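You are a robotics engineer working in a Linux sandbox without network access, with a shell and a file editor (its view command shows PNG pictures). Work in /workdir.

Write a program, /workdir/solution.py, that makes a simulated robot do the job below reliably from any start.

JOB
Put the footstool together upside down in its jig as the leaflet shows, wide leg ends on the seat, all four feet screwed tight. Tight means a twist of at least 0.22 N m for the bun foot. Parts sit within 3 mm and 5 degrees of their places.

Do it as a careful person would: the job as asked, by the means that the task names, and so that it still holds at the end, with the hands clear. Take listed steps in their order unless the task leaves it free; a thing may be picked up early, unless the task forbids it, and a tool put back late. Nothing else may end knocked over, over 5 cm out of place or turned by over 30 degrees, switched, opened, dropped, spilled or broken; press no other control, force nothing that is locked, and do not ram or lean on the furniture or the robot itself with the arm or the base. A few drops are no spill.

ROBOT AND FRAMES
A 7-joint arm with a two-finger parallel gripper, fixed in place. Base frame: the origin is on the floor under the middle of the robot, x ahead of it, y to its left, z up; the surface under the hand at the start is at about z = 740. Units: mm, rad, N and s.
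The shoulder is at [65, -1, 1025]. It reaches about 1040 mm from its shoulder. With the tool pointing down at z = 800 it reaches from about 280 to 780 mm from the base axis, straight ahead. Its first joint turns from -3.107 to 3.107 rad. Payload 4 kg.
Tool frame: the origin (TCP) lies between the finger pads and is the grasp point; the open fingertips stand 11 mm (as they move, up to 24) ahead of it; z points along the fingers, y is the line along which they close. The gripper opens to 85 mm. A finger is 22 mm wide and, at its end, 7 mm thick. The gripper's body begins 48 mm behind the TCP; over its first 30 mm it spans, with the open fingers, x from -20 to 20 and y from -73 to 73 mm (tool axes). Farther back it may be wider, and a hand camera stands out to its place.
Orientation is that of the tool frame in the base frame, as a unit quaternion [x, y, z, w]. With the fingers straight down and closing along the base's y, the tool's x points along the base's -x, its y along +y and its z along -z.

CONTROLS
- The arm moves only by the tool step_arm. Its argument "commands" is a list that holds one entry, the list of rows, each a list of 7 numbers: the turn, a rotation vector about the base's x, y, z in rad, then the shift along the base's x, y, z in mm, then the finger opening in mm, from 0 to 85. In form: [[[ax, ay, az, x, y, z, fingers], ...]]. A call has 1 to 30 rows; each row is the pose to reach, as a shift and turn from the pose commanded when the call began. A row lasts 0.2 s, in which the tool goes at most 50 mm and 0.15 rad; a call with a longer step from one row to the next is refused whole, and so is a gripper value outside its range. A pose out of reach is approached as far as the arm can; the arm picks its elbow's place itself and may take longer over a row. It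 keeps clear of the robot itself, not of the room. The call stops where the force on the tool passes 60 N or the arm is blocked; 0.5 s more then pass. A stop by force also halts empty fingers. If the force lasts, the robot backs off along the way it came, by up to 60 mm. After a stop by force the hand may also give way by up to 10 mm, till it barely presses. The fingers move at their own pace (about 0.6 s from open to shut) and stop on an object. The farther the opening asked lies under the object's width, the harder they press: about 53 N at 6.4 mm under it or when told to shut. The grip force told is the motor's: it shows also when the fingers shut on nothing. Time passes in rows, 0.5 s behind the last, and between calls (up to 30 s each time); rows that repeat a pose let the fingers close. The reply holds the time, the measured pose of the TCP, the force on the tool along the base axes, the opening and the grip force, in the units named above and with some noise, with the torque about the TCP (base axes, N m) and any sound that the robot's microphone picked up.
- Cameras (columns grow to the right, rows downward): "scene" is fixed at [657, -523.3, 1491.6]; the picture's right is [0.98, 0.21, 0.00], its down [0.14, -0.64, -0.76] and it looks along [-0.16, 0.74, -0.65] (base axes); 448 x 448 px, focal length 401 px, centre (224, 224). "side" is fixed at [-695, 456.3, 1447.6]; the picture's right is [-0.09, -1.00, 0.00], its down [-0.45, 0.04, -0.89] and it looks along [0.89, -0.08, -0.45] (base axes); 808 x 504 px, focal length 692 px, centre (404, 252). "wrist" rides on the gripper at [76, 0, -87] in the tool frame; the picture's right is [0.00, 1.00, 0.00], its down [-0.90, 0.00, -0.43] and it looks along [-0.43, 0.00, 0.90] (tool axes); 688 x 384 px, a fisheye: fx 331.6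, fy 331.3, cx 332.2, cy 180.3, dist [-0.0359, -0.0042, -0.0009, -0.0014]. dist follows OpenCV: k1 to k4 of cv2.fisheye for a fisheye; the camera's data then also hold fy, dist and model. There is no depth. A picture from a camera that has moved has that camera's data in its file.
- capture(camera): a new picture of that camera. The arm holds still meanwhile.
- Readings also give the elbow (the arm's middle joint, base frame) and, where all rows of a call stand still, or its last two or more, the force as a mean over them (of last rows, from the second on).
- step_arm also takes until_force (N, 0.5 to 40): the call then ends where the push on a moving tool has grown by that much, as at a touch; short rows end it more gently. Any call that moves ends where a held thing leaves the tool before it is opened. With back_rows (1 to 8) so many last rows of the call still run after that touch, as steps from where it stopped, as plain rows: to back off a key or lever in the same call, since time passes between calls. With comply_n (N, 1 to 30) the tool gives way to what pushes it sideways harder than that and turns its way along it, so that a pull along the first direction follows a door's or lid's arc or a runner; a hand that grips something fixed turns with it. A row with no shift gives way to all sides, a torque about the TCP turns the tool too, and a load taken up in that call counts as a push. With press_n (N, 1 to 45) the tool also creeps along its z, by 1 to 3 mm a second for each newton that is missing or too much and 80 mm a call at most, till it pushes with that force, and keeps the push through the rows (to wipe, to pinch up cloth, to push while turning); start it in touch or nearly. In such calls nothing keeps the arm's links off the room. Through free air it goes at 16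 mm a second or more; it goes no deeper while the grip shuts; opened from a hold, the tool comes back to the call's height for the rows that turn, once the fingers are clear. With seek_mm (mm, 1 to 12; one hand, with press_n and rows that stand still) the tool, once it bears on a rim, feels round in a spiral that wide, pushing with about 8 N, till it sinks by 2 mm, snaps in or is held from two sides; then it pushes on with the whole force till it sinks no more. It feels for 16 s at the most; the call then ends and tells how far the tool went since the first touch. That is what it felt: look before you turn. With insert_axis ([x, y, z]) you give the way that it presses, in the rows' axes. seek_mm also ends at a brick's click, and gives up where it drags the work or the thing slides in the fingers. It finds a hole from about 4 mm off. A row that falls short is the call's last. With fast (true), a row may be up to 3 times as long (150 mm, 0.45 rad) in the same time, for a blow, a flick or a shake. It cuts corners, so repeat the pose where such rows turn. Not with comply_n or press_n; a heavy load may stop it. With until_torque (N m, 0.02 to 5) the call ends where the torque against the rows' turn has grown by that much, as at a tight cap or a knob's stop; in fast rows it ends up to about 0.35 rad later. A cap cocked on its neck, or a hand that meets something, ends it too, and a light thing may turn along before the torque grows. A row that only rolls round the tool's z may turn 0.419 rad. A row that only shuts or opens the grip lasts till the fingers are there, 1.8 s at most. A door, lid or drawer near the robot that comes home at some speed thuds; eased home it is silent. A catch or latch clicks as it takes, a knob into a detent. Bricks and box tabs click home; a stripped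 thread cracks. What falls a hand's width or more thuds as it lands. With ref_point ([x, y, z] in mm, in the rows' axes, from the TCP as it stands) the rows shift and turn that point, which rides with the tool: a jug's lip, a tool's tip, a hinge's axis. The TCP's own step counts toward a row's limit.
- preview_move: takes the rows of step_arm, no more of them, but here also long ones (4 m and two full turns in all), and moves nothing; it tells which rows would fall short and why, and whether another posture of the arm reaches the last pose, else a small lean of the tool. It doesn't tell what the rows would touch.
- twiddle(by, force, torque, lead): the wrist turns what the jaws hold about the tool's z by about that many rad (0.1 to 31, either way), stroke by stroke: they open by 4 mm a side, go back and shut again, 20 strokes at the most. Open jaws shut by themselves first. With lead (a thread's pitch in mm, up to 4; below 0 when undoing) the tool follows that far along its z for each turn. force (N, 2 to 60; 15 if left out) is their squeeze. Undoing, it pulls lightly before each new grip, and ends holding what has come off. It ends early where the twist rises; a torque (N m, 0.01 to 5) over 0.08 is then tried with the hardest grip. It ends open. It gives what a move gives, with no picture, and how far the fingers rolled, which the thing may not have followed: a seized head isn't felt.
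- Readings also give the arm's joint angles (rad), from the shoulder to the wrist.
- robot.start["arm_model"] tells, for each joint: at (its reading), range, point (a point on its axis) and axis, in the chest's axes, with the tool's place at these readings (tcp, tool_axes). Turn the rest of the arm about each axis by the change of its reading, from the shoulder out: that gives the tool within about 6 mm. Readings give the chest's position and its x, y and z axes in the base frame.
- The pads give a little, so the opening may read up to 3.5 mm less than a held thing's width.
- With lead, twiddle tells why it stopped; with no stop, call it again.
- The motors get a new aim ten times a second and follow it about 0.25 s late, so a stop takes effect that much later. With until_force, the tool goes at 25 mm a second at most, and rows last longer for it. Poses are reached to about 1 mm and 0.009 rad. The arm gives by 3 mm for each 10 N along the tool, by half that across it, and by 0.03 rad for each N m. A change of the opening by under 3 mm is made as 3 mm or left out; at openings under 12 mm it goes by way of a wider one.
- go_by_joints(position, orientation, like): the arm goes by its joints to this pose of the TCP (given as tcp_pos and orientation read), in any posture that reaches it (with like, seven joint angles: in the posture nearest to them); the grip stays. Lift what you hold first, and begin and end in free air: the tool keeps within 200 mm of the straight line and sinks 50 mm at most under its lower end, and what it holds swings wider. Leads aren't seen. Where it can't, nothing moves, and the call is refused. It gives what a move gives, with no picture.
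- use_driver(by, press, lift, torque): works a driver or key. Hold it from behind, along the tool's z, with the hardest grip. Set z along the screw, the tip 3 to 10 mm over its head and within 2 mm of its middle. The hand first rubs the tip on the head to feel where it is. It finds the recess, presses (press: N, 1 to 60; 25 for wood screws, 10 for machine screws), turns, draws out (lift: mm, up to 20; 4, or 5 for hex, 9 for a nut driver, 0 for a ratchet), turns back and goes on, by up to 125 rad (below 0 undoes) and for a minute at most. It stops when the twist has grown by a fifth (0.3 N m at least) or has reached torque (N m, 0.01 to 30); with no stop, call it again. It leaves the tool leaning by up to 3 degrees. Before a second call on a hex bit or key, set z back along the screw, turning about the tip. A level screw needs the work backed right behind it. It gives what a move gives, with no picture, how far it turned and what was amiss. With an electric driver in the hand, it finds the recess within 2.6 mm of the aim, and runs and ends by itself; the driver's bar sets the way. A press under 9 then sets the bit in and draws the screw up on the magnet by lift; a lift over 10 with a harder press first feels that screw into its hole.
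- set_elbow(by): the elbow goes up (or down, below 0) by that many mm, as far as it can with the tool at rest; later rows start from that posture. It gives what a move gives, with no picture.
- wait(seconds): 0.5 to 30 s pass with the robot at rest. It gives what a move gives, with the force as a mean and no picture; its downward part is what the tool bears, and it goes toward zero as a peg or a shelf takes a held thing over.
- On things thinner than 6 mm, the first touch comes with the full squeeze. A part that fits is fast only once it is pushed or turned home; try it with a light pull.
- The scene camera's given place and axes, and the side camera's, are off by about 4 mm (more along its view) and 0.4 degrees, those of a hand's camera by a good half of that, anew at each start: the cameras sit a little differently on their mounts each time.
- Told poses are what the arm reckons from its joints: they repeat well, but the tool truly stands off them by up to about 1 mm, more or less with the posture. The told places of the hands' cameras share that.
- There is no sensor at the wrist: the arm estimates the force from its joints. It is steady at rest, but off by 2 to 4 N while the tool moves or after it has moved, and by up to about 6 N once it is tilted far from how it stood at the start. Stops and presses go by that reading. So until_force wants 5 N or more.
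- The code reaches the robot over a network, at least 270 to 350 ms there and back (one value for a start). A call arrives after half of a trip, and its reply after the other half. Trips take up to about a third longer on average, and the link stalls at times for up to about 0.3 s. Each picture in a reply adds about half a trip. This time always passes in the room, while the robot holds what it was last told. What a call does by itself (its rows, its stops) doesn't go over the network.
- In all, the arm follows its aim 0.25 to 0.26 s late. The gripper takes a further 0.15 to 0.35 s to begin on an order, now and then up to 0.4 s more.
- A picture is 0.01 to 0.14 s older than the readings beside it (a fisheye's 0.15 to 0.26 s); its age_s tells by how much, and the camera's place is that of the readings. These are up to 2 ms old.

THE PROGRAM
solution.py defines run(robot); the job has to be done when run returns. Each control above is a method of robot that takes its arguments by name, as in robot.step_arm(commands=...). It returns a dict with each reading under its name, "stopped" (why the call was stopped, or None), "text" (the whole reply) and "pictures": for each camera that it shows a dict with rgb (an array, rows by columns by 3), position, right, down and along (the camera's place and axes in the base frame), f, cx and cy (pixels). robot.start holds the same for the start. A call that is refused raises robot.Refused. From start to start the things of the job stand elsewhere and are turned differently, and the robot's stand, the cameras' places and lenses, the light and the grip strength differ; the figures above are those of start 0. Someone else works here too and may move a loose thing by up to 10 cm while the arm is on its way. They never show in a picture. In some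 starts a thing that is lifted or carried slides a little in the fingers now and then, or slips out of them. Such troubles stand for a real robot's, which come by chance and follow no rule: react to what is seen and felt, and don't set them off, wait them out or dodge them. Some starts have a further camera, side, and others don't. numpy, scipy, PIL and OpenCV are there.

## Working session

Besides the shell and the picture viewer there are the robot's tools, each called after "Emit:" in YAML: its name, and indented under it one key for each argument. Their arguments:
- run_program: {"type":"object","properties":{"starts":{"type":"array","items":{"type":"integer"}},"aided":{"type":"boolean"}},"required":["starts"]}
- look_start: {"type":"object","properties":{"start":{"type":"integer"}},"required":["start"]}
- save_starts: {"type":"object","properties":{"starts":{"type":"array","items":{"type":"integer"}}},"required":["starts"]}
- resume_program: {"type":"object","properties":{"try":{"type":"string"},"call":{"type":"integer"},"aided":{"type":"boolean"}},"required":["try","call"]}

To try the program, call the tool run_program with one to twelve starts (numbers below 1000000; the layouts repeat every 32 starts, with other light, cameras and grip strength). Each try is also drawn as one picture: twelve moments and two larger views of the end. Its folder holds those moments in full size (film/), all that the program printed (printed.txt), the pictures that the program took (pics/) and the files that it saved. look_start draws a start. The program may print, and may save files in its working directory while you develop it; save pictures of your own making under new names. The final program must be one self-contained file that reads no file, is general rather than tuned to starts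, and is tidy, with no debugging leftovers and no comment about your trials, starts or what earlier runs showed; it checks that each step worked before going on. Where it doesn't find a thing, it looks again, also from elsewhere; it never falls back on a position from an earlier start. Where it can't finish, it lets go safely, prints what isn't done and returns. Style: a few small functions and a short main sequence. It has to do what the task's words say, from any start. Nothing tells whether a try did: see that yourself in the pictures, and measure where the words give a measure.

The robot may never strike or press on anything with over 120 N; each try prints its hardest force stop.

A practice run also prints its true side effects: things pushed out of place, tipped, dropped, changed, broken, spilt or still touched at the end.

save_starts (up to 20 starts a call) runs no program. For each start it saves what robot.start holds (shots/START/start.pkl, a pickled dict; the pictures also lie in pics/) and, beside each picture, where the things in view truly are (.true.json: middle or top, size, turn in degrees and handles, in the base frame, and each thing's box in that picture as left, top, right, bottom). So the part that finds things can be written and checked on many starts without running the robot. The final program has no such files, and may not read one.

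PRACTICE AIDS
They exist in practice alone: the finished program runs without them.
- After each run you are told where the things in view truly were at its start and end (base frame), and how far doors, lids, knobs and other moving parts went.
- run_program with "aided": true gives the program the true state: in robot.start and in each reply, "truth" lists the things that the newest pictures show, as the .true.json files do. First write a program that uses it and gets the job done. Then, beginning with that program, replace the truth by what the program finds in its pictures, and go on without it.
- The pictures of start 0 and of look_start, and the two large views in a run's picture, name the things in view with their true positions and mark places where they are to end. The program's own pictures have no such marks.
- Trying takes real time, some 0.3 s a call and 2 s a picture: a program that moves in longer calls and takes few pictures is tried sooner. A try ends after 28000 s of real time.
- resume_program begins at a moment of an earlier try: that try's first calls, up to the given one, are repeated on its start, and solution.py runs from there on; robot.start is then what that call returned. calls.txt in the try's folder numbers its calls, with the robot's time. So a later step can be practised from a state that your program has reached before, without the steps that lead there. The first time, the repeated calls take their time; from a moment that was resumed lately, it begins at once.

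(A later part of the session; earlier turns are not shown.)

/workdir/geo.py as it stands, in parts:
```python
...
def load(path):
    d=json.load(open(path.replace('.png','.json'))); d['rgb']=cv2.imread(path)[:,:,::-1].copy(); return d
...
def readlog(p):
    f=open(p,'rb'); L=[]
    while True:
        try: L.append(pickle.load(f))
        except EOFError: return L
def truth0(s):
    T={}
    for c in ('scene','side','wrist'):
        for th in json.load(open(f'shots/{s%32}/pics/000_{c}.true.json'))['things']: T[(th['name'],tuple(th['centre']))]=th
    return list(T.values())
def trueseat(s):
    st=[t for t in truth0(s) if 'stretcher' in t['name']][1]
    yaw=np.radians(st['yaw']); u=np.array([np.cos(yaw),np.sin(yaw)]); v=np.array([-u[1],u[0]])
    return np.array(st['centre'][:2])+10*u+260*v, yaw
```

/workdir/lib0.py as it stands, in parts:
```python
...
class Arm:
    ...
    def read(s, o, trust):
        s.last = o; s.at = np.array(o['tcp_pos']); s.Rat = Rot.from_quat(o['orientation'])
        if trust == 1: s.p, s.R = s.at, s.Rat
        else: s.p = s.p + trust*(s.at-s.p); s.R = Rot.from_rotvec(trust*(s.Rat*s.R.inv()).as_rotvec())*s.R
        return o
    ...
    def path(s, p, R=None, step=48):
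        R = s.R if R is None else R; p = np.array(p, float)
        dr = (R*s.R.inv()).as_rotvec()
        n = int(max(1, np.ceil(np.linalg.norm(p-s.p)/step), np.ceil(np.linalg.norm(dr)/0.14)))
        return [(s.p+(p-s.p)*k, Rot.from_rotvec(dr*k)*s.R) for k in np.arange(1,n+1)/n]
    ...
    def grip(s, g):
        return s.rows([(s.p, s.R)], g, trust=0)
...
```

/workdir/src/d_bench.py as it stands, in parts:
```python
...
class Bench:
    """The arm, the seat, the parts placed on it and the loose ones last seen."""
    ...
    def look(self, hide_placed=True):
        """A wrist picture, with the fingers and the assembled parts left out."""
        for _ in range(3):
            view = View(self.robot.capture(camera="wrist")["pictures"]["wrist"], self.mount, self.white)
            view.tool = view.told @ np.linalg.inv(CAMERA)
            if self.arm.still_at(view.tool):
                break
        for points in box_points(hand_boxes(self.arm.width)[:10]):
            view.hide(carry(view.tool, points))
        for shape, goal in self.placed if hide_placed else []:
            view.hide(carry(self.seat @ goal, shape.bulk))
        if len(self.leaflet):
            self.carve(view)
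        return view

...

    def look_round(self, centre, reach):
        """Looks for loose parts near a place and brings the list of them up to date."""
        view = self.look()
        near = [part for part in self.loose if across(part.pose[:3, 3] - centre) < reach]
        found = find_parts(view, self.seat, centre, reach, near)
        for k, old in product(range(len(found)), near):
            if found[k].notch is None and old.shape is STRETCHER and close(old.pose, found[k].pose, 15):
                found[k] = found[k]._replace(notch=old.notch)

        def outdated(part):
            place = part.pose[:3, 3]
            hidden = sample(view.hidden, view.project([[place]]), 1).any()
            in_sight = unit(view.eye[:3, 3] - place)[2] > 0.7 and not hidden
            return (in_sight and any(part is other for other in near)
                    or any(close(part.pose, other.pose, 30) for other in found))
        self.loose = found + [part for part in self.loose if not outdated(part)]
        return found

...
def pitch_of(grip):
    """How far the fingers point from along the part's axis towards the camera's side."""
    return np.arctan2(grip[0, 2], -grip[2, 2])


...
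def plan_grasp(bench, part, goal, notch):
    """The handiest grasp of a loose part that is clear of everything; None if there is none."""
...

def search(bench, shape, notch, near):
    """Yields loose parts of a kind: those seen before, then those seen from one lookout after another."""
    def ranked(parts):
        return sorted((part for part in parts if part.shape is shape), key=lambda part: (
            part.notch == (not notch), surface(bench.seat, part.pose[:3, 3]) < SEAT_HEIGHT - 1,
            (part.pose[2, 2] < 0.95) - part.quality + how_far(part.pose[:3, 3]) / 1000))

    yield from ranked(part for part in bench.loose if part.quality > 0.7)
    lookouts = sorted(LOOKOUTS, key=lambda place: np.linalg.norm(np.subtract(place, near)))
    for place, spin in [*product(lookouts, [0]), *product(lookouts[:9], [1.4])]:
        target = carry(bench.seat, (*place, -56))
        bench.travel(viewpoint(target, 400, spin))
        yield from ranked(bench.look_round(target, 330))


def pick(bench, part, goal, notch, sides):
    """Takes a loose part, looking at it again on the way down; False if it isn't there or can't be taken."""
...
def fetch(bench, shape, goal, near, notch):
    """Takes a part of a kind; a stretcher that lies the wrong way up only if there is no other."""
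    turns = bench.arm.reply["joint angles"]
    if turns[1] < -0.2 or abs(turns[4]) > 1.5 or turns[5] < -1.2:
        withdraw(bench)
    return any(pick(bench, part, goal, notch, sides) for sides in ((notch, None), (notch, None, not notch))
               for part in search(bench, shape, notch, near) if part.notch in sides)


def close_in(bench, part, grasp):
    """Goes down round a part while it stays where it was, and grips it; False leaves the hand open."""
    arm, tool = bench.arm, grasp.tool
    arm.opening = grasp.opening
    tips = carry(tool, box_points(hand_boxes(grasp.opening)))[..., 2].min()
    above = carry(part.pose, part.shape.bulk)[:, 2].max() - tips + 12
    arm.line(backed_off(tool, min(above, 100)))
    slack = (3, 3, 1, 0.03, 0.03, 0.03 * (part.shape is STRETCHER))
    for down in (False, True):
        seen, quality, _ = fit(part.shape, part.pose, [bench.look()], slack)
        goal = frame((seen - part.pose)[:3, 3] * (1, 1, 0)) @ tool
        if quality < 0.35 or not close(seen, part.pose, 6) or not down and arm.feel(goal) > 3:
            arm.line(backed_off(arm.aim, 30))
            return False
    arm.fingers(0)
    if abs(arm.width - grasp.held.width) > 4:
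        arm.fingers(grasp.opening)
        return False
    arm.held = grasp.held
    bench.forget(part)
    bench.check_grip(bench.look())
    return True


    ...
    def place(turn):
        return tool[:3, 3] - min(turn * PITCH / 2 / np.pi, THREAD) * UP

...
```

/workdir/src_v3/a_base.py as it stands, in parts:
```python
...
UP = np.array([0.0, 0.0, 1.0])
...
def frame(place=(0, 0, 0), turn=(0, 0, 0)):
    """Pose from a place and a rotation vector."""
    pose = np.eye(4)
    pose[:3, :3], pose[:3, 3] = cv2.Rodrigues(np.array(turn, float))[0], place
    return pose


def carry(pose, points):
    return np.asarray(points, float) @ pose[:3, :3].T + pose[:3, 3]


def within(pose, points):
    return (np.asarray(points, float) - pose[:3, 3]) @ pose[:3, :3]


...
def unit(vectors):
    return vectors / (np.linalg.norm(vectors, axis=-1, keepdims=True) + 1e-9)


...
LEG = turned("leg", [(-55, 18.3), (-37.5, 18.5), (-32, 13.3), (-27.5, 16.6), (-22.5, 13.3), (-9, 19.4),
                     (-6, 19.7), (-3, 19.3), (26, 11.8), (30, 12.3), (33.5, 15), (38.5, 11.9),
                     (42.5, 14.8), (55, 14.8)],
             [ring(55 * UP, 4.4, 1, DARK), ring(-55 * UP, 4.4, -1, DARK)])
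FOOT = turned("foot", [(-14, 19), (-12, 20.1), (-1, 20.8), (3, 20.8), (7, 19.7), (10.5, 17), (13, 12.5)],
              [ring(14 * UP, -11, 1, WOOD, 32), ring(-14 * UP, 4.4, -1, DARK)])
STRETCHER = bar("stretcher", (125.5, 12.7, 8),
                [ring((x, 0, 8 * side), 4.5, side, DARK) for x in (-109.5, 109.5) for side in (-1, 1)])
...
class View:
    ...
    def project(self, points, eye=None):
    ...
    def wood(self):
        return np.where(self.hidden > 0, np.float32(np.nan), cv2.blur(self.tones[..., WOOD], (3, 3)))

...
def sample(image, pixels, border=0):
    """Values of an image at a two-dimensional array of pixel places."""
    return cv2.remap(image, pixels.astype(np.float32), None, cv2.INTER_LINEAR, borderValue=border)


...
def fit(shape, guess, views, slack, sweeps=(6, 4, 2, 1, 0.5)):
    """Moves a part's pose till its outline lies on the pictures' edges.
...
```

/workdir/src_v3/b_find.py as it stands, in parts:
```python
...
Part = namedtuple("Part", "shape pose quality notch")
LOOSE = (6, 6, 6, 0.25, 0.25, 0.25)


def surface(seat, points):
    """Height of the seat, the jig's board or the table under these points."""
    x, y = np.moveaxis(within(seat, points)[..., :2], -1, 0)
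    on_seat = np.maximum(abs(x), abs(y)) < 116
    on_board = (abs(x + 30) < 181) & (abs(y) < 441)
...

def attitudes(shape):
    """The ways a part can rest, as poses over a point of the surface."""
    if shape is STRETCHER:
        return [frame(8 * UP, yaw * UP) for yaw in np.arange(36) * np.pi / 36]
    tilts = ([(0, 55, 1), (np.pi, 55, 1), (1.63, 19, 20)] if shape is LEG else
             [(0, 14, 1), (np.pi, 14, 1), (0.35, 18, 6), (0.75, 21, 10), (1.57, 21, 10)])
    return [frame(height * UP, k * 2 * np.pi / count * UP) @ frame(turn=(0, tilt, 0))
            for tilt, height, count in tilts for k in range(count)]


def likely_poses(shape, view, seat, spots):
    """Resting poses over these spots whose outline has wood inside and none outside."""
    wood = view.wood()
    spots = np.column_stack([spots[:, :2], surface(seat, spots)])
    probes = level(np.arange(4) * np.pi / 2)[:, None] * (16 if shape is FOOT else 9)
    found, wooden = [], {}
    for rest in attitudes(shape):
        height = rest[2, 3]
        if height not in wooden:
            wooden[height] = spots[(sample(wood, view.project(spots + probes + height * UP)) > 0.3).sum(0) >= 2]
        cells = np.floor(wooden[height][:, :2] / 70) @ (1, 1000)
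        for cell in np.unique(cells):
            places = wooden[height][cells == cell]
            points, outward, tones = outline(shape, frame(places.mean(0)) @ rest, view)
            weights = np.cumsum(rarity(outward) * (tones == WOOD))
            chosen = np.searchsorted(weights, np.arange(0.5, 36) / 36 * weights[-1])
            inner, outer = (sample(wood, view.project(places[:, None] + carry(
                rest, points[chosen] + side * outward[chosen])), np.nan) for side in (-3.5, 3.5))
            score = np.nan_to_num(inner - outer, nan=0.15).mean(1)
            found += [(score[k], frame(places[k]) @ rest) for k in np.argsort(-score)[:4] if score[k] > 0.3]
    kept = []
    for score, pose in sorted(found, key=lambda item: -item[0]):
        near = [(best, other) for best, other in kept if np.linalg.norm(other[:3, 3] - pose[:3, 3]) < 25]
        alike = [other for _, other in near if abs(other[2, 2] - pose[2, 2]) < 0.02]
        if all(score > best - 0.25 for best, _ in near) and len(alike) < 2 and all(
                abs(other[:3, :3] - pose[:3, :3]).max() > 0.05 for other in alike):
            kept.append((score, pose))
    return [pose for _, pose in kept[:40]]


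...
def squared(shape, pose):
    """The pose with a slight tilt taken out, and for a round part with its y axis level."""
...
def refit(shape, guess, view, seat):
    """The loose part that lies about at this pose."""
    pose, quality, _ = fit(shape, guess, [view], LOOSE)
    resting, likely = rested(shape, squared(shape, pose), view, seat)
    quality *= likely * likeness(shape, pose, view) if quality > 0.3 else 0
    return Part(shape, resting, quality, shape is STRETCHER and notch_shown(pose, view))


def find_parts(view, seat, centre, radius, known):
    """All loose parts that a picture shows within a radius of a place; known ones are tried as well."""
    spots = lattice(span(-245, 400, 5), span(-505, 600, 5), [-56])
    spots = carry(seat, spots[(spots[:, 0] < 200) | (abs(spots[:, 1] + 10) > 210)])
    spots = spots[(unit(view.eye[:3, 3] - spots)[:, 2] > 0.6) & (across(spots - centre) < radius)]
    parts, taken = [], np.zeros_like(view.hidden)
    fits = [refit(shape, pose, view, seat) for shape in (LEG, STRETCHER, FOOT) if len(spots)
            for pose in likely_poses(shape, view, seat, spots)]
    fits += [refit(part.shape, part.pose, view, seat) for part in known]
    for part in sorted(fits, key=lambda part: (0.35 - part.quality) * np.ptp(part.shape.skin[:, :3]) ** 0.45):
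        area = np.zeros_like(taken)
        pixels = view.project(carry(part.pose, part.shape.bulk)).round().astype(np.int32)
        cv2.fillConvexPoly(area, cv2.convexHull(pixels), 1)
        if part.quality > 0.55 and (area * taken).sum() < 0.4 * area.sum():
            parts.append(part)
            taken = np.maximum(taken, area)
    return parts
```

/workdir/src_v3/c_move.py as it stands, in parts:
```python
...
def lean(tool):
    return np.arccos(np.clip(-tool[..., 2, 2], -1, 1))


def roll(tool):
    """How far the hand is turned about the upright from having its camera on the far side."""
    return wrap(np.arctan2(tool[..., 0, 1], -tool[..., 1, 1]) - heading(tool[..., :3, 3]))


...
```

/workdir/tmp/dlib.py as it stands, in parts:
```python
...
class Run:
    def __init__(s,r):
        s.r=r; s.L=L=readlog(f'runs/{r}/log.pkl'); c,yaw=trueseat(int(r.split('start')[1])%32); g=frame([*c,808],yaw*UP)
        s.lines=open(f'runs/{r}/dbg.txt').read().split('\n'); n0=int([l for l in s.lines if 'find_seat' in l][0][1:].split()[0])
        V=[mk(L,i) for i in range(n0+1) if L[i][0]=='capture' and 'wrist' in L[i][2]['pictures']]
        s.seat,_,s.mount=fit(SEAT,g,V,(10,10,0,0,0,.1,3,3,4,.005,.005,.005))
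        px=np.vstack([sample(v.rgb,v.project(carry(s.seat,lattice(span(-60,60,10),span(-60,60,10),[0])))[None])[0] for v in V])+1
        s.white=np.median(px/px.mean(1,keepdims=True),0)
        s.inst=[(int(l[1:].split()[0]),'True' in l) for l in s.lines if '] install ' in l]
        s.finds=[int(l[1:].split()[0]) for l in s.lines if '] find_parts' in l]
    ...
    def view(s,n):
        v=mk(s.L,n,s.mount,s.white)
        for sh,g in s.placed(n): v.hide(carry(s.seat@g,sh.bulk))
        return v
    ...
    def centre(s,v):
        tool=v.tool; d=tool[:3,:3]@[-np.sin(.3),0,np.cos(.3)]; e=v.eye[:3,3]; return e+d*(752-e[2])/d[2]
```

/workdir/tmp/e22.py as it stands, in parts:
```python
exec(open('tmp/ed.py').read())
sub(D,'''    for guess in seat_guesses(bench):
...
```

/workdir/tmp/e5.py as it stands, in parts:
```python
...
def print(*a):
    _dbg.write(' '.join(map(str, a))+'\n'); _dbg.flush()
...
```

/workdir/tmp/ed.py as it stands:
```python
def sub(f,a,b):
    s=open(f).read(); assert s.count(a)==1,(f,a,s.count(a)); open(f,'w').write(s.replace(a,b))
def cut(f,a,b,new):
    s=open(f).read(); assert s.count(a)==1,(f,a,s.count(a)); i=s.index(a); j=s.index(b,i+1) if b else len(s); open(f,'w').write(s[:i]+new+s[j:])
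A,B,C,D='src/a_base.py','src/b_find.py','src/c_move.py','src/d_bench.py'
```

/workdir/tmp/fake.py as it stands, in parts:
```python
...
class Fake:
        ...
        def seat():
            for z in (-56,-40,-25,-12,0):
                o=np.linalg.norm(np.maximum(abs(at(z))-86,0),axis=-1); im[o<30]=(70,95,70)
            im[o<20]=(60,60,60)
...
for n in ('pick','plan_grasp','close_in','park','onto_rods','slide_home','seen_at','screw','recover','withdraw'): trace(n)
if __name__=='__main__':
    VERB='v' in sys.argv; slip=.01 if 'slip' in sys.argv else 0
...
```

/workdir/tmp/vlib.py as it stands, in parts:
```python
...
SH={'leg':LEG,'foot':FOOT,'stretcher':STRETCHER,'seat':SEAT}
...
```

View /workdir/tmp/a.png

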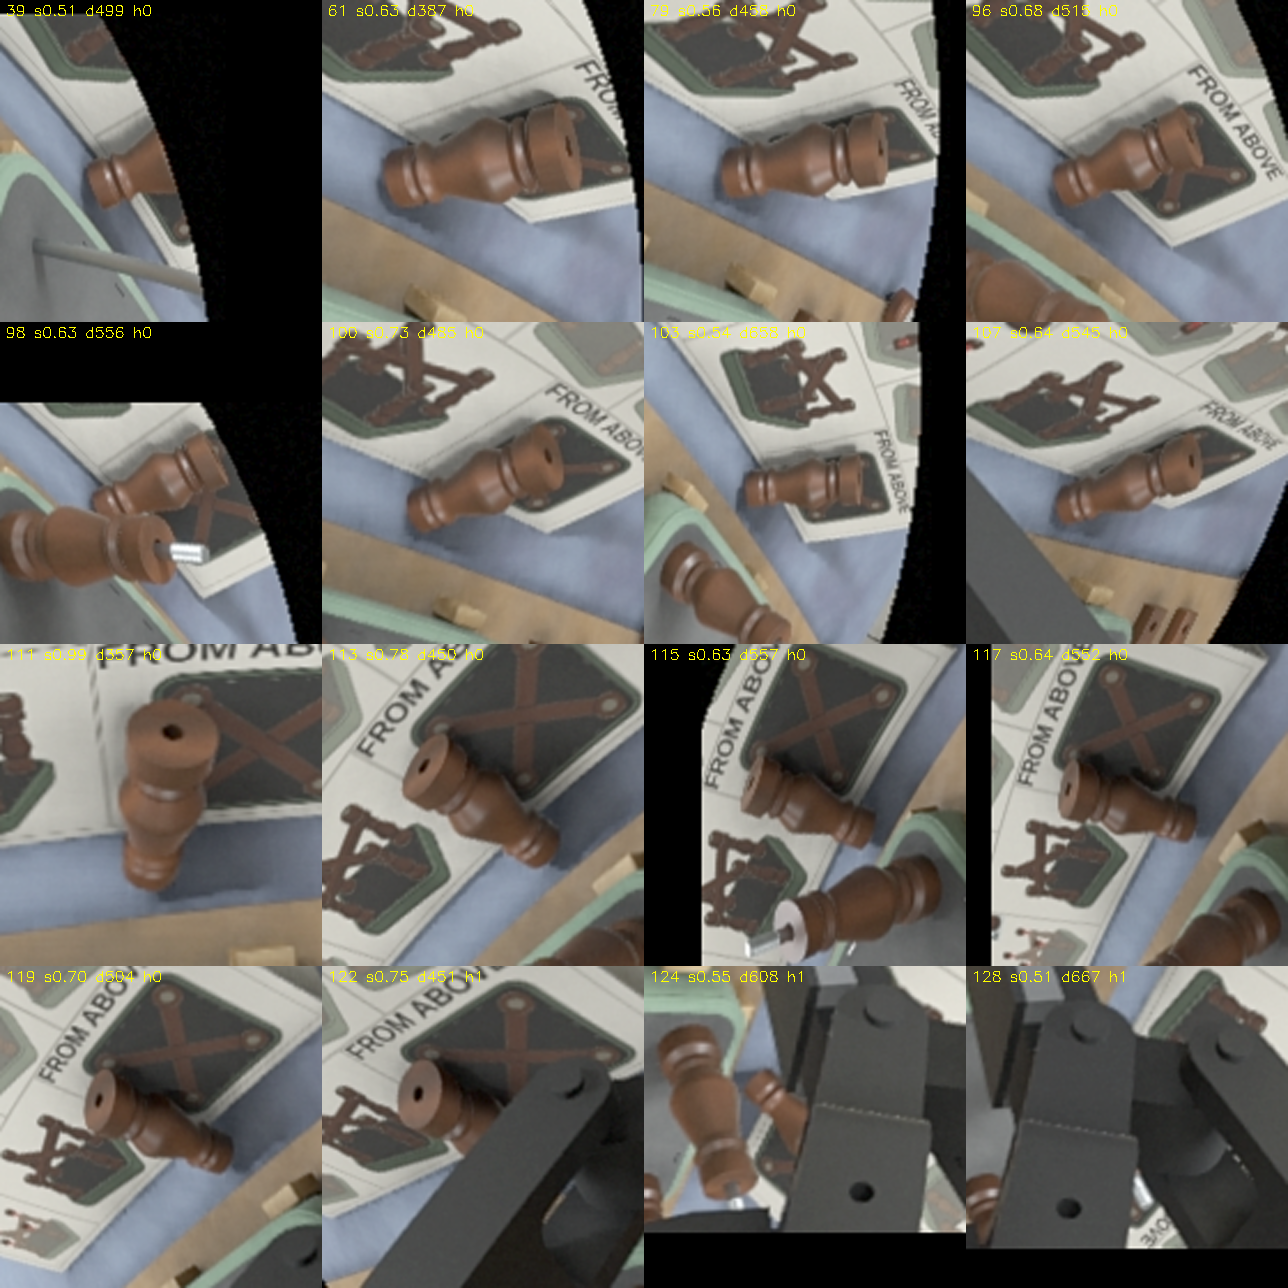

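```bash
cd /workdir && cp -r src src_v4 && cat > tmp/rep.py <<'EOF'
"""replay(run, upto, src) -> bench state after replaying a logged run"""
import sys,pickle; sys.path.insert(0,'.')
from geo import readlog
def replay(r,upto,src='src_v4'):
    G={}; exec(''.join(open(f'{src}/{n}.py').read() for n in ('a_base','b_find','c_move','d_bench')),G)
    L=readlog(f'runs/{r}/log.pkl')
    class Stop(BaseException): pass
    class Replay:
        class Refused(Exception): pass
        n=0; start=L[0][2]
        def __getattr__(s,name):
            def call(**kw):
                s.n+=1
                if s.n>upto or s.n>=len(L): raise Stop
                n,k,o=L[s.n]
                if n=='refused': raise s.Refused(o['text'])
                assert n==name,(s.n,n,name)
                return o
            return call
    b=G['Bench'](Replay())
    try: G['assemble'](b)
    except Stop: pass
    return dict(seat=b.seat,mount=b.mount,white=b.white,leaflet=b.leaflet,placed=[(s.name,g) for s,g in b.placed],aim=b.arm.aim)
if __name__=='__main__':
    r,n=sys.argv[1],int(sys.argv[2]); pickle.dump(replay(r,n),open(f'runs/{r}/state{n}.pkl','wb'))
EOF
OMP_NUM_THREADS=1 python tmp/rep.py 018_start101 112 & OMP_NUM_THREADS=1 python tmp/rep.py 018_start101 143; wait
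cat > tmp/h4.py <<'EOF'
exec(open('tmp/dlib.py').read())
import json,glob
R=Run('018_start101'); P=np.array([687,463,795.])
V=[R.view(n) for n in (100,111,113,119)]
g=frame(P,np.pi/4*UP)@frame(turn=(0,.45-np.pi,0))
pose,q,_=fit(LEG,g,V,LOOSE); print(pose[:3,3],within(R.seat,pose[:3,3]),R.seat[:3,:3].T@pose[:3,2],q)
for v in V: p=refit(LEG,pose,v,R.seat); print(p.pose[:3,3],p.quality)
for n in (112,143):
    S=pickle.load(open(f'runs/018_start101/state{n}.pkl','rb'))
    class B: pass
    b=Bench.__new__(Bench); b.seat,b.leaflet,b.placed=S['seat'],S['leaflet'],[(SH[s],g) for s,g in S['placed']]; b.arm=B(); b.arm.aim=S['aim']
    part=Part(LEG,squared(LEG,pose),1,False); b.loose=[part]
    lf=within(b.seat,b.leaflet); k=abs(lf[:,1]+28)<30
    print(n,len(lf),[(int(z),int(lf[k&(abs(lf[:,2]-z)<1),0].min())) for z in np.unique(lf[k,2].round())])
    for leaf in (b.leaflet,b.leaflet[:0]):
        b.leaflet=leaf; G=plan_grasp(b,part,frame((-78,78,55)),False)
        print(G and (lean(G.tool),roll(G.tool),pitch_of(G.held.grip),G.held.grip[:3,3],G.opening))
for n in range(32):
    c,yaw=trueseat(n); s=frame([*c,808],yaw*UP)
    for t in truth0(n):
        if 'leaflet' in t['name']: print(n,within(s,t['centre']).round(),round(t['yaw']-np.degrees(yaw)),{k:v for k,v in t.items() if k in('size','tilt')})
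EOF
OMP_NUM_THREADS=1 python tmp/h4.py
```

```text
[686.38 463.05 793.64] [203.14 -27.96 -14.36] [-0.48  0.11 -0.87] 0.8506132819657048
[685.71 463.7  795.18] 0.8431915049182952
[686.29 463.1  795.27] 0.763584093620862
[686.32 461.74 794.98] 0.9123204614647752
[687.21 461.89 795.14] 0.8596256380544034
112 1171 [(-25, 214), (-8, 220), (9, 226), (27, 254), (44, 238), (61, 244), (79, 229), (96, 235), (113, 241), (131, 247), (148, 253), (165, 259), (183, 265), (200, 271)]
(np.float64(0.976026044921376), np.float64(-0.0691978951833292), np.float64(-1.65), array([11.96,  0.  , -6.95]), 63.4)
(np.float64(0.976026044921376), np.float64(-0.06733468341049065), np.float64(-1.65), array([  9.97,   0.  , -46.79]), 61)
143 1077 [(9, 270), (27, 254), (44, 238), (61, 244), (79, 229), (96, 235), (113, 241), (131, 247), (148, 253), (165, 259), (183, 265), (200, 271)]
(np.float64(0.976026044921376), np.float64(-0.0691978951833292), np.float64(-1.65), array([11.96,  0.  , -6.95]), 63.4)
(np.float64(0.976026044921376), np.float64(-0.06733468341049065), np.float64(-1.65), array([  9.97,   0.  , -46.79]), 61)
1 [304. -25.  65.] -81 {'size': [420.0, 193.0, 265.0], 'tilt': 0}
4 [302. -26.  65.] -85 {'size': [420.0, 193.0, 265.0], 'tilt': 0}
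9 [285.  91.  65.] -87 {'size': [420.0, 193.0, 265.0], 'tilt': 0}
10 [315. -22.  65.] -104 {'size': [420.0, 193.0, 265.0], 'tilt': 0}
17 [298.  41.  65.] -94 {'size': [420.0, 193.0, 265.0], 'tilt': 0}
22 [276.  48.  65.] -92 {'size': [420.0, 193.0, 265.0], 'tilt': 0}
```

```bash
cd /workdir && cat src/z_drop.py; cat tmp/land.py; ls runs | tr '\n' ' '; OMP_NUM_THREADS=1 python tmp/land.py 2>&1 | tail -60
```

```text
# ---- practice of the recovery: lets go of each part once on its way
_rng = None
_armed = [False]
_follow = Arm.follow
def _truth(tag, shape):
    o = _R.capture(camera='scene')
    key = {'leg': ' leg', 'foot': 'bun', 'stretcher': 'stretcher'}[shape.name]
    for t in o.get('truth', []):
        if key in t['name']:
            _say('   TRUTH', tag, shape.name, within(_B[0].seat, t['centre']).round(), 'tilt', t.get('tilt'), 'yaw', t.get('yaw'))
def _dropping(self, way):
    if not (self.held and _armed[0] and len(way) > 6): return _follow(self, way)
    _armed[0] = False
    k = int(_rng.integers(1, min(len(way) - 2, 26)))
    held, self.held = self.held, None
    rows = [[*turn_between(self.aim, p), *(p - self.aim)[:3, 3], self.opening if i < k else held.width + 8] for i, p in enumerate(way[:k + 3])]
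    self.note(self.robot.step_arm(commands=[np.array(rows).tolist()]), way[:k + 3][-1])
    _say('DROP', held.shape.name, 'row', k, 'of', len(way), 'at', within(_B[0].seat, (way[k] @ np.linalg.inv(held.grip))[:3, 3]).round())
    self.fingers(0)
    _B[1] = held.shape
    raise Upset('injected drop')
Arm.follow = _dropping
_B = [None, None]
_recover = recover
def recover(bench):
    _recover(bench)
    if _B[1]: _truth('after drop', _B[1]); _B[1] = None
_install = install
def install(bench, shape, *a):
    global _rng
    _rng = _rng or np.random.default_rng(int(bench.seat[0, 3] * 100))
    _B[0] = bench; _armed[0] = True
    if not _install(bench, shape, *a):
        _say('INSTALL FAILED', shape.name); _truth('failed', shape)
        if bench.arm.held: bench.arm.let_go()
    return True
def fasten(bench, goal): return True
import re,sys
for r in sys.argv[1:]:
    T=open(f'runs/{r}/dbg.txt').read().split('\n'); print('==',r)
    for i,l in enumerate(T):
        if ' DROP ' in l:
            tr=[x for x in T[i:i+16] if 'TRUTH after' in x]
            print(l.split('] ',1)[0]+']',l.split('DROP')[1].replace(' row','').strip(),'=>',' | '.join(re.sub(r'.*after drop \w+ ','',x).replace('yaw','y').replace('tilt','t') for x in tr if not re.search(r'\[ *-?7[6-9]\. +-?7[6-9]\. +(55|145)\.\]',x)))
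003_start13 004_start1 005_start1 006_start0 006_start13 006_start20 006_start30 007_start1 007_start10 007_start22 007_start24 007_start26 007_start9 008_start9 009_start9 010_start9 011_start0 011_start1 011_start2 011_start23 011_start6 011_start9 012_start11 012_start15 012_start17 012_start3 012_start5 012_start8 013_start36 013_start42 013_start45 013_start47 013_start52 013_start56 013_start61 013_start62 014_start52 015_start45 016_start61 017_start64 017_start65 017_start66 017_start70 017_start71 017_start76 017_start78 017_start80 017_start82 017_start87 017_start89 017_start91 018_start101 018_start104 018_start105 018_start107 018_start113 018_start115 018_start117 018_start118 018_start122 018_start124 018_start65 018_start99 
```

```bash
cd /workdir && python tmp/land.py $(ls runs | grep 012_) | cut -c1-260; grep -h -A4 "INSTALL FAILED" runs/012_*/dbg.txt | grep -E "FAILED|TRUTH" | cut -c1-150
```

```text
== 012_start11
[57 t101] leg 1 of 18 at [-47. 290.  86.] => [-85. 398.  -1.] t 0 y -159.0 | [146. 324.  -1.] t 0 y 73.0 | [-42. 291.  -1.] t 0 y -121.0 | [ 69. 241.  -1.] t 0 y 92.0
[94 t167] leg 9 of 17 at [-23. 120. 219.] => [-85. 398.  -1.] t 0 y -159.0 | [146. 325.  -1.] t 0 y 73.0 | [-23.  71.  55.] t 0 y -151.0
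[131 t233] leg 13 of 17 at [ 70. 120. 218.] => [ 90. 255. -37.] t 94 y -148.0 | [146. 324.  -1.] t 0 y 73.0
[182 t327] leg 4 of 24 at [-76. 397. 163.] => [-95. 373. -37.] t 94 y 1.0
[240 t448] stretcher 12 of 15 at [  0.  -0. 190.] => [32. 34.  8.] t 180 y 6.0 | [  -9. -261.  -48.] t 180 y 45.0
[360 t769] stretcher 12 of 18 at [ -1.   8. 170.] => [7. 3. 8.] t 180 y 64.0 | [  -9. -261.  -48.] t 180 y 45.0
[401 t841] foot 9 of 17 at [ -44. -241.  178.] => [  36. -132.  -35.] t 90 y 41.0 | [ -45. -421.  -42.] t 0 y 129.0 | [ -50. -351.  -42.] t 0 y 10.0 | [ 137. -405.  -42.] t 0 y 80.0
[443 t922] foot 12 of 16 at [ -65. -113.  178.] => [  36. -131.  -35.] t 90 y 41.0 | [ -50. -233.  -35.] t 90 y -128.0 | [ 137. -404.  -42.] t 0 y 80.0
== 012_start15
[24 t52] leg 1 of 20 at [-118.  379.   87.] => [ 16. 307.  -1.] t 0 y 123.0 | [146. 257.  -1.] t 0 y -121.0 | [-121.  464.  -44.] t 100 y 47.0 | [ 81. 293.  -1.] t 0 y 75.0
[61 t118] leg 6 of 17 at [ 85. 199. 218.] => [ 72. 161.  -1.] t 0 y -124.0 | [-122.  465.  -44.] t 100 y 47.0 | [ 81. 293.  -1.] t 0 y 75.0
[98 t182] leg 6 of 10 at [ 78. 119. 218.] => [23. 19. 19.] t 94 y 174.0 | [-120.  465.  -44.] t 100 y 47.0
[165 t306] leg 5 of 34 at [-135.  450.  132.] => [-160.  470.  -44.] t 100 y 156.0 | [-78. -80.  55.] t 0 y 42.0
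[261 t496] stretcher 3 of 14 at [  -7. -196.  129.] => [  -6. -198.  -48.] t 0 y 45.0 | [  -7. -260.  -48.] t 180 y 45.0
[382 t825] stretcher 7 of 15 at [  -9. -177.  172.] => [  31. -157.  -48.] t 0 y 45.0 | [   0. -199.  -48.] t 0 y 40.0
[493 t1084] foot 1 of 17 at [-183. -306.   44.] => [-182. -304.  -42.] t 0 y 16.0 | [ -21. -344.  -42.] t 0 y -35.0 | [-111. -377.  -42.] t 0 y -162.0 | [  50. -389.  -42.] t 0 y -165.0
== 012_start17
[24 t53] leg 7 of 20 at [-32. 326. 218.] => [  0. 385.  -1.] t 0 y -36.0 | [ 61. 246.  -1.] t 0 y 138.0 | [ 73. 294. -37.] t 94 y -55.0 | [ 80. 331.  -1.] t 0 y -161.0
[59 t120] leg 16 of 20 at [-56. -49. 218.] => [-62. -60.  55.] t 0 y -98.0 | [ 72. 294. -37.] t 94 y -55.0 | [ 80. 331.  -1.] t 0 y -161.0
[603 t1011] leg 18 of 27 at [-34. 340. 162.] => [-24. 433. -39.] t 102 y -141.0 | [ 82. -76.  55.] t 0 y 104.0 | [-74. -75. 165.] t 0 y 74.0 | [-74. -75.  55.] t 0 y -83.0
== 012_start3
[24 t52] leg 8 of 17 at [ 40. 168. 218.] => [ 21. 219. -37.] t 94 y -129.0 | [104. 305.  -1.] t 0 y -133.0 | [-138.  285.   -1.] t 0 y 153.0 | [ 87. 246.  -1.] t 0 y -141.0
[59 t117] leg 2 of 19 at [104. 306. 130.] => [ 21. 219. -37.] t 94 y -129.0 | [176. 330. -44.] t 100 y 128.0 | [-138.  285.   -1.] t 0 y 153.0
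[107 t213] leg 8 of 16 at [-46. 234. 218.] => [177. 331. -44.] t 100 y 128.0 | [ 61. 165. -37.] t 94 y 102.0
[173 t344] leg 22 of 31 at [ 64. 296. 158.] => [ 84. 263. -37.] t 94 y -87.0
[225 t450] stretcher 12 of 15 at [  0.  -0. 190.] => [ -0.  -1. 118.] t 0 y 0.0 | [  -9. -261.  -48.] t 180 y 45.0
[245 t489] stretcher 1 of 37 at [ -10. -261.   40.] => [ -0.  -1. 118.] t 0 y 0.0 | [ -11. -259.  -48.] t 180 y 46.0
[289 t570] foot 8 of 14 at [  -5. -189.  177.] => [  32. -150.  -42.] t 0 y -161.0 | [ -52. -466.  -54.] t 0 y 179.0 | [ -11. -335.  -42.] t 0 y -86.0 | [  27. -435.  -42.] t 0 y 149.0
[331 t642] foot 10 of 14 at [ -59. -115.  178.] => [ -52. -469.  -54.] t 0 y -180.0 | [ -37. -408.  -35.] t 90 y -59.0 | [  26. -434.  -42.] t 0 y 149.0
[379 t730] foot 20 of 23 at [ 78.  78. 207.] => [-37. 215. -42.] t 180 y 63.0 | [ -37. -408.  -35.] t 90 y -59.0
[457 t873] foot 4 of 19 at [ -43. -407.  121.] => [  -7. -414.  -42.] t 0 y -81.0
== 012_start5
[24 t51] leg 2 of 19 at [-101.  302.  131.] => [-109.  238.   -1.] t 0 y -122.0 | [108. 256.  -1.] t 0 y 161.0 | [-100.  306.   -1.] t 0 y -163.0 | [137. 337.  -1.] t 0 y 110.0
[60 t115] leg 6 of 16 at [-94. 202. 219.] => [ 27. 212. -37.] t 94 y -90.0 | [107. 256.  -1.] t 0 y 161.0 | [137. 337.  -1.] t 0 y 111.0
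[96 t181] leg 3 of 14 at [ 87. 319. 174.] => [ 20. 209. -36.] t 89 y -87.0 | [ 30. 255. -20.] t 71 y 45.0
[161 t307] leg 9 of 25 at [  6. 254. 188.] => [-80. -79.  55.] t 0 y 132.0 | [-27. 203. -37.] t 94 y -5.0
[221 t423] stretcher 5 of 15 at [ -13. -193.  189.] => [  -9. -192.  -48.] t 0 y 45.0 | [ -11. -260.  -48.] t 180 y 45.0
[258 t486] stretcher 9 of 15 at [  -1. -104.  172.] => [ -1.   0. 118.] t 0 y 0.0 | [  -5. -114.   48.] t 128 y 107.0
[313 t594] foot 2 of 17 at [-185. -364.   91.] => [ -98. -373.  -42.] t 0 y 130.0 | [-186. -365.  -42.] t 0 y -134.0 | [  19. -335.  -42.] t 0 y -45.0 | [ 147. -382.  -42.] t 0 y -31.0
[349 t656] foot 7 of 15 at [-137. -285.  178.] => [ -98. -372.  -42.] t 0 y 130.0 | [-118. -248.  -42.] t 0 y -116.0 | [ 147. -381.  -42.] t 0 y -31.0
[383 t710] foot 13 of 20 at [ 55. -98. 197.] => [ 31. -90.  14.] t 180 y 179.0 | [ 148. -381.  -42.] t 0 y -31.0
[460 t855] foot 2 of 22 at [ 126. -368.   88.] => [-80. -78. 145.] t 0 y -94.0 | [ 119. -362.  -42.] t 0 y -27.0
== 012_start8
[24 t52] leg 11 of 19 at [  7. 115. 219.] => [ 70. 173. -37.] t 94 y -6.0 | [ 34. 239.  -1.] t 0 y -91.0 | [-81. 376.  -1.] t 0 y -164.0 | [128. 218.  -1.] t 0 y -68.0
[59 t113] leg 3 of 17 at [129. 219. 175.] => [ 71. 170. -37.] t 94 y -5.0 | [-83. 376.  -1.] t 0 y -165.0 | [191. 221. -17.] t 48 y -19.0
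[118 t227] leg 8 of 16 at [ -0. 286. 218.] => [ 15. 255.  -1.] t 0 y -158.0 | [191. 223. -17.] t 48 y -19.0
[155 t297] leg 1 of 22 at [187. 220.  69.] => [78. 80. 55.] t 0 y -171.0 | [190. 186. -17.] t 48 y 85.0
[234 t462] stretcher 8 of 14 at [  1. -93. 170.] => [  0. -73.   8.] t 0 y 14.0 | [  -6. -259.  -48.] t 180 y 45.0
[343 t729] stretcher 12 of 15 at [  0.  -0. 171.] => [  0. -73.   8.] t 0 y 14.0 | [ 62. -43.  18.] t 173 y 87.0
[414 t890] foot 1 of 17 at [-182. -378.   44.] => [-183. -377.  -42.] t 0 y -42.0 | [-107. -333.  -42.] t 0 y 46.0 | [  21. -405.  -42.] t 0 y 22.0 | [ 142. -365.  -42.] t 0 y -169.0
[450 t951] foot 1 of 16 at [-185. -377.   45.] => [-187. -375.  -42.] t 0 y -46.0 | [  17. -406.  -42.] t 0 y 22.0 | [ 139. -367.  -42.] t 0 y -169.0
[501 t1053] foot 2 of 21 at [  19. -398.   78.] => [ 79. -74. 145.] t 0 y 84.0 | [  16. -401.  -42.] t 0 y 25.0 | [ 143. -364.  -42.] t 0 y -169.0
[350 t748] INSTALL FAILED stretcher
[351 t748]    TRUTH failed stretcher [32. 34.  8.] tilt 180 yaw 6.0
[351 t748]    TRUTH failed stretcher [  -9. -261.  -48.] tilt 180 yaw 45.0
[372 t806] INSTALL FAILED stretcher
[373 t806]    TRUTH failed stretcher [  31. -157.  -48.] tilt 0 yaw 45.0
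[373 t806]    TRUTH failed stretcher [  -7. -260.  -48.] tilt 180 yaw 45.0
[483 t1068] INSTALL FAILED stretcher
[484 t1068]    TRUTH failed stretcher [  31. -157.  -48.] tilt 0 yaw 45.0
[484 t1068]    TRUTH failed stretcher [   0. -199.  -48.] tilt 0 yaw 40.0
[400 t667] INSTALL FAILED leg
[401 t667]    TRUTH failed leg [-68. 260. -37.] tilt 94 yaw 147.0
[401 t667]    TRUTH failed leg [ 82. -79.  55.] tilt 2 yaw 104.0
[401 t667]    TRUTH failed leg [-74. -81. 165.] tilt 2 yaw 75.0
[401 t667]    TRUTH failed leg [-74. -78.  55.] tilt 2 yaw -83.0
[545 t912] INSTALL FAILED leg
[546 t912]    TRUTH failed leg [-69. 268. -37.] tilt 94 yaw 149.0
[546 t912]    TRUTH failed leg [ 82. -76.  55.] tilt 0 yaw 104.0
[546 t912]    TRUTH failed leg [-74. -75. 165.] tilt 0 yaw 74.0
[546 t912]    TRUTH failed leg [-74. -75.  55.] tilt 0 yaw -83.0
[334 t713] INSTALL FAILED stretcher
[335 t713]    TRUTH failed stretcher [  0. -73.   8.] tilt 0 yaw 14.0
[335 t713]    TRUTH failed stretcher [  -6. -259.  -48.] tilt 180 yaw 45.0
[404 t873] INSTALL FAILED stretcher
[405 t873]    TRUTH failed stretcher [  0. -73.   8.] tilt 0 yaw 14.0
[405 t873]    TRUTH failed stretcher [ 62. -43.  18.] tilt 173 yaw 87.0
```

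```bash
cd /workdir && awk -F'[][ ]' '{n=$2+0; if (n>=255 && n<=300) print}' runs/012_start5/dbg.txt | cut -c1-190 | head -50
```

```text
[255 t478]       fit stretcher [700.7 150.  759.5] moved [-0.9  1.1 -0.5] [-0. -0. -0.] q0.93 
[257 t481]       fit stretcher [700.9 149.8 759. ] moved [-0.1  0.  -0.7] [-0.01 -0.02  0.  ] q0.89 [0.2 0.  0. ]
[257 t481] close_in stretcher[702. 150. 760.] up1.00 q0.86 -> True (0.2s)
[257 t481] pick stretcher[701. 150. 760.] up1.00 q0.87 -> True (2.0s)
[258 t486] DROP stretcher row 9 of 15 at [  -1. -104.  172.]
[259 t488] onto_rods UPSET injected drop
[264 t496] recover  -> None (0.0s)
[265 t496]    TRUTH after drop stretcher [ -1.   0. 118.] tilt 0 yaw 0.0
[265 t496]    TRUTH after drop stretcher [  -5. -114.   48.] tilt 128 yaw 107.0
[267 t498]       fit stretcher [530.6 341.1 922.9] moved [ 1.1 -5.9 -3.1] [-0.01  0.   -0.01] q0.18 
[269 t501]       fit stretcher [523.2 342.5 917.6] moved [ 2.4  1.5 -8.4] [-0.   -0.03 -0.  ] q0.16 
[269 t501] seen_at stretcher -> False (0.1s)
[271 t505] find_parts [524.66 340.09 808.  ] -> foot[777. 115. 766.] up1.00 q0.81 (1.3s)
[273 t508] find_parts [524.66 340.09 808.  ] ->  (1.0s)
[275 t512] find_parts [524.66 340.09 808.  ] ->  (1.0s)
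[277 t516] find_parts [524.66 340.09 808.  ] -> foot[775. 117. 766.] up1.00 q0.96; foot[719.   8. 766.] up1.00 q0.91; foot[650. -49. 766.] up1.00 q0.91 (3.1s)
[279 t523] find_parts [524.66 340.09 808.  ] ->  (1.6s)
[281 t527] find_parts [524.66 340.09 808.  ] ->  (1.2s)
[283 t533] find_parts [524.66 340.09 808.  ] -> stretcher[592. 278. 825.] up0.78 q0.68; foot[719.  10. 766.] up1.00 q0.93; foot[775. 118. 766.] up1.00 q0.90; foot[650. -47. 766.] up1.00 q0.8
[283 t533] plan_grasp stretcher[592. 278. 825.] up0.78 q0.68 -> None (0.0s)
[285 t539] find_parts [524.66 340.09 808.  ] -> stretcher[602. 257. 854.] up0.63 q0.88 (0.8s)
[285 t539] plan_grasp stretcher[602. 257. 854.] up0.63 q0.88 -> lean 0.44 roll -1.76 pitch 0.45 z 18 open 50 (0.0s)
[287 t546] find_parts [524.66 340.09 808.  ] -> stretcher[601. 266. 851.] up0.66 q0.88 (1.6s)
[287 t546] plan_grasp stretcher[601. 266. 851.] up0.66 q0.88 -> lean 0.40 roll -1.73 pitch 0.45 z 21 open 50 (0.0s)
[289 t551]       fit stretcher [600.5 263.5 850.4] moved [-2.2  1.2  1.1] [0.   0.03 0.  ] q0.63 
[291 t556]       fit stretcher [600.7 262.  850.4] moved [-3.2  1.3  2.2] [0.   0.06 0.  ] q0.65 
[293 t559]       fit stretcher [602.  255.7 856.2] moved [2.  0.  8.1] [-0.    0.05  0.01] q0.85 [0.1 0.  0. ]
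[293 t559] close_in stretcher[601. 266. 851.] up0.66 q0.88 -> True (0.2s)
[293 t559] pick stretcher[592. 278. 825.] up0.78 q0.68 -> True (2.9s)
[295 t566]       fit stretcher [524.9 340.  972.8] moved [0.5 0.  2.4] [-0.01  0.03 -0.01] q0.80 [0.5 0.  0. ]
[295 t566]       fit seat [523.8 340.7 808. ] moved [-0.2  1.   0. ] [ 0.  0. -0.] q0.77 
[298 t570]       fit stretcher [524.4 340.3 946.9] moved [0.2 0.  1.9] [-0.01  0.02 -0.  ] q0.81 [0.5 0.  0. ]
[298 t570] onto_rods [  0.   0. 118.] -> True (0.3s)
[299 t572]    stop: stopped in row 5: the force on the tool changed by as much as was aske [523.9, 373.0, 948.6] [0.8, 1.8, 1.6]
[300 t574]    stop: stopped in row 3: the force on the tool changed by as much as was aske [523.6, 374.0, 940.3] [0.4, 0.4, 0.9]
```

```bash
cd /workdir && cat > tmp/e23.py <<'EOF'
exec(open('tmp/ed.py').read())
cut(B,'def attitudes(shape):','    wood = view.wood()\n    spots = np.column','''def attitudes(shape, leaning):
    """The ways a part can rest, as poses over a point of the surface; with leaning, also against something."""
    poses = []
    for tilt, count in RESTS[shape] + LEANS[shape] * leaning:
        pose = frame(turn=(0, tilt, 0))
        pose[2, 3] = -carry(pose, shape.skin[:, :3])[:, 2].min()
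        circle = np.pi if shape is STRETCHER and not tilt else 2 * np.pi
        poses += [frame(turn=k * circle / count * UP) @ pose for k in range(count)]
    return poses


def likely_poses(shape, view, seat, spots, leaning):
    """Resting poses over these spots whose outline has wood inside and none outside."""
''')
sub(B,'''LOOSE = (6, 6, 6, 0.25, 0.25, 0.25)
''','''LOOSE = (6, 6, 6, 0.25, 0.25, 0.25)
# Tilts at which parts rest by themselves or against something, each with the number of headings to try.
RESTS = {LEG: [(0, 1), (np.pi, 1), (1.63, 20)], STRETCHER: [(0, 36)],
         FOOT: [(0, 1), (np.pi, 1), (0.35, 6), (0.75, 10), (1.57, 10)]}
LEANS = {LEG: [(0.4, 8), (0.8, 14), (1.2, 18), (2.0, 18), (2.35, 14), (2.75, 8)],
         STRETCHER: [(0.25, 72), (0.55, 60), (0.85, 48)], FOOT: [(2.1, 10), (2.6, 8)]}
''')
sub(B,'for rest in attitudes(shape):','for rest in attitudes(shape, leaning):')
sub(B,'''def find_parts(view, seat, centre, radius, known):
    """All loose parts that a picture shows within a radius of a place; known ones are tried as well."""
''','''def find_parts(view, seat, centre, radius, known, missing=None):
    """All loose parts that a picture shows within a radius of a place.

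    Known parts are tried where they were, and the missing kind also where it might lean on something.
    """
''')
sub(B,'(spots[:, 0] < 200) |','(spots[:, 0] < (245 if missing else 200)) |')
sub(B,'likely_poses(shape, view, seat, spots)]','likely_poses(shape, view, seat, spots, shape is missing)]')
sub(D,'def look_round(self, centre, reach):','def look_round(self, centre, reach, missing=None):')
sub(D,'find_parts(view, self.seat, centre, reach, near)','find_parts(view, self.seat, centre, reach, near, missing)')
sub(D,'def search(bench, shape, notch, near):','def search(bench, shape, notch, near, thorough):')
sub(D,'bench.look_round(target, 330))','bench.look_round(target, 330, shape if thorough else None))')
cut(D,'    return any(pick(bench, part, goal, notch, sides) for sides','\n\n\ndef close_in','''    return any(pick(bench, part, goal, notch, sides)
               for thorough, sides in ((False, (notch, None)), (True, (notch, None, not notch)))
               for part in search(bench, shape, notch, near, thorough) if part.notch in sides)''')
EOF
python tmp/e23.py
cat > tmp/h5.py <<'EOF'
exec(open('tmp/dlib.py').read())
r,name,lo,hi=sys.argv[1],sys.argv[2],int(sys.argv[3]),int(sys.argv[4]); sh=SH[name]; R=Run(r); P=np.array(eval(sys.argv[5]),float)
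if r.startswith('012'):
    R.inst=[(k,True) for k,_ in R.inst]
W=carry(R.seat,P)
for n in R.finds:
    if not lo<=n<=hi: continue
    v=R.view(n); C=R.centre(v); t=time.time(); F=find_parts(v,R.seat,C,330,[],sh); t=time.time()-t
    due=np.linalg.norm((W-C)[:2])<330 and unit(v.eye[:3,3]-W)[2]>.6 and not sample(v.hidden,v.project([[W]]),1).any()
    print(n,'DUE' if due else '   ',f'{t:.0f}s',[(within(R.seat,p.pose[:3,3]).round().tolist(),round(float(np.degrees(np.arccos(p.pose[2,2])))),round(float(p.quality),2)) for p in F if p.shape is sh],flush=True)
EOF
export OMP_NUM_THREADS=1; (python tmp/h5.py 018_start101 leg 96 143 '[203,-28,-13]' > tmp/f1.txt 2>&1 & (python tmp/h5.py 012_start8 leg 118 175 '[191,221,-17]'; python tmp/h5.py 012_start5 leg 96 125 '[30,255,-20]'; python tmp/h5.py 012_start5 stretcher 258 312 '[-5,-114,48]') > tmp/f2.txt 2>&1; wait); cat tmp/f1.txt tmp/f2.txt
```

```text
96     4s []
98     3s []
100 DUE 3s [([203.0, -27.0, -13.0], 151, 0.81)]
103     2s []
105     10s []
107     1s []
109     7s []
111 DUE 7s [([203.0, -28.0, -13.0], 151, 0.81)]
113 DUE 9s [([202.0, -29.0, -13.0], 150, 0.92)]
115     6s []
117     7s []
119     6s []
122     3s [([67.0, -261.0, -17.0], 118, 0.72)]
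124     3s []
128     1s []
130 DUE 2s [([204.0, -30.0, -14.0], 145, 0.89)]
132     2s []
134 DUE 7s [([203.0, -28.0, -13.0], 148, 0.85)]
137     1s []
139     6s [([-183.0, -323.0, -11.0], 127, 0.68), ([2.0, -291.0, -7.0], 51, 0.68)]
141 DUE 5s [([203.0, -28.0, -13.0], 151, 0.91), ([31.0, -291.0, -5.0], 48, 0.68)]
143     9s []
127 DUE 11s [([19.0, 251.0, -1.0], 0, 0.96), ([189.0, 214.0, -13.0], 38, 0.75)]
129     5s [([19.0, 253.0, -1.0], 0, 0.95)]
146 DUE 5s [([194.0, 220.0, -18.0], 49, 0.91)]
148 DUE 3s [([190.0, 221.0, -17.0], 47, 0.88)]
164 DUE 9s [([191.0, 184.0, -21.0], 54, 0.9)]
166 DUE 3s [([192.0, 186.0, -18.0], 48, 0.96)]
168     4s [([-78.0, -251.0, -32.0], 99, 0.61)]
171 DUE 6s [([191.0, 184.0, -18.0], 48, 0.89)]
173 DUE 3s [([191.0, 186.0, -17.0], 48, 0.96)]
175     8s []
105 DUE 9s [([29.0, 265.0, -35.0], 74, 0.73)]
107 DUE 3s [([31.0, 254.0, -19.0], 69, 0.75), ([20.0, 210.0, -37.0], 94, 0.71)]
120     2s [([-146.0, 282.0, -37.0], 94, 0.81)]
271 DUE 11s [([-5.0, -113.0, 46.0], 50, 0.86)]
273     7s []
275     7s []
277 DUE 16s [([-4.0, -115.0, 46.0], 50, 0.91)]
279     12s []
281     8s []
283 DUE 10s [([-6.0, -119.0, 49.0], 53, 0.82)]
285 DUE 11s [([-4.0, -114.0, 46.0], 51, 0.85)]
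287 DUE 7s [([-5.0, -116.0, 44.0], 49, 0.91)]
306     5s []
```

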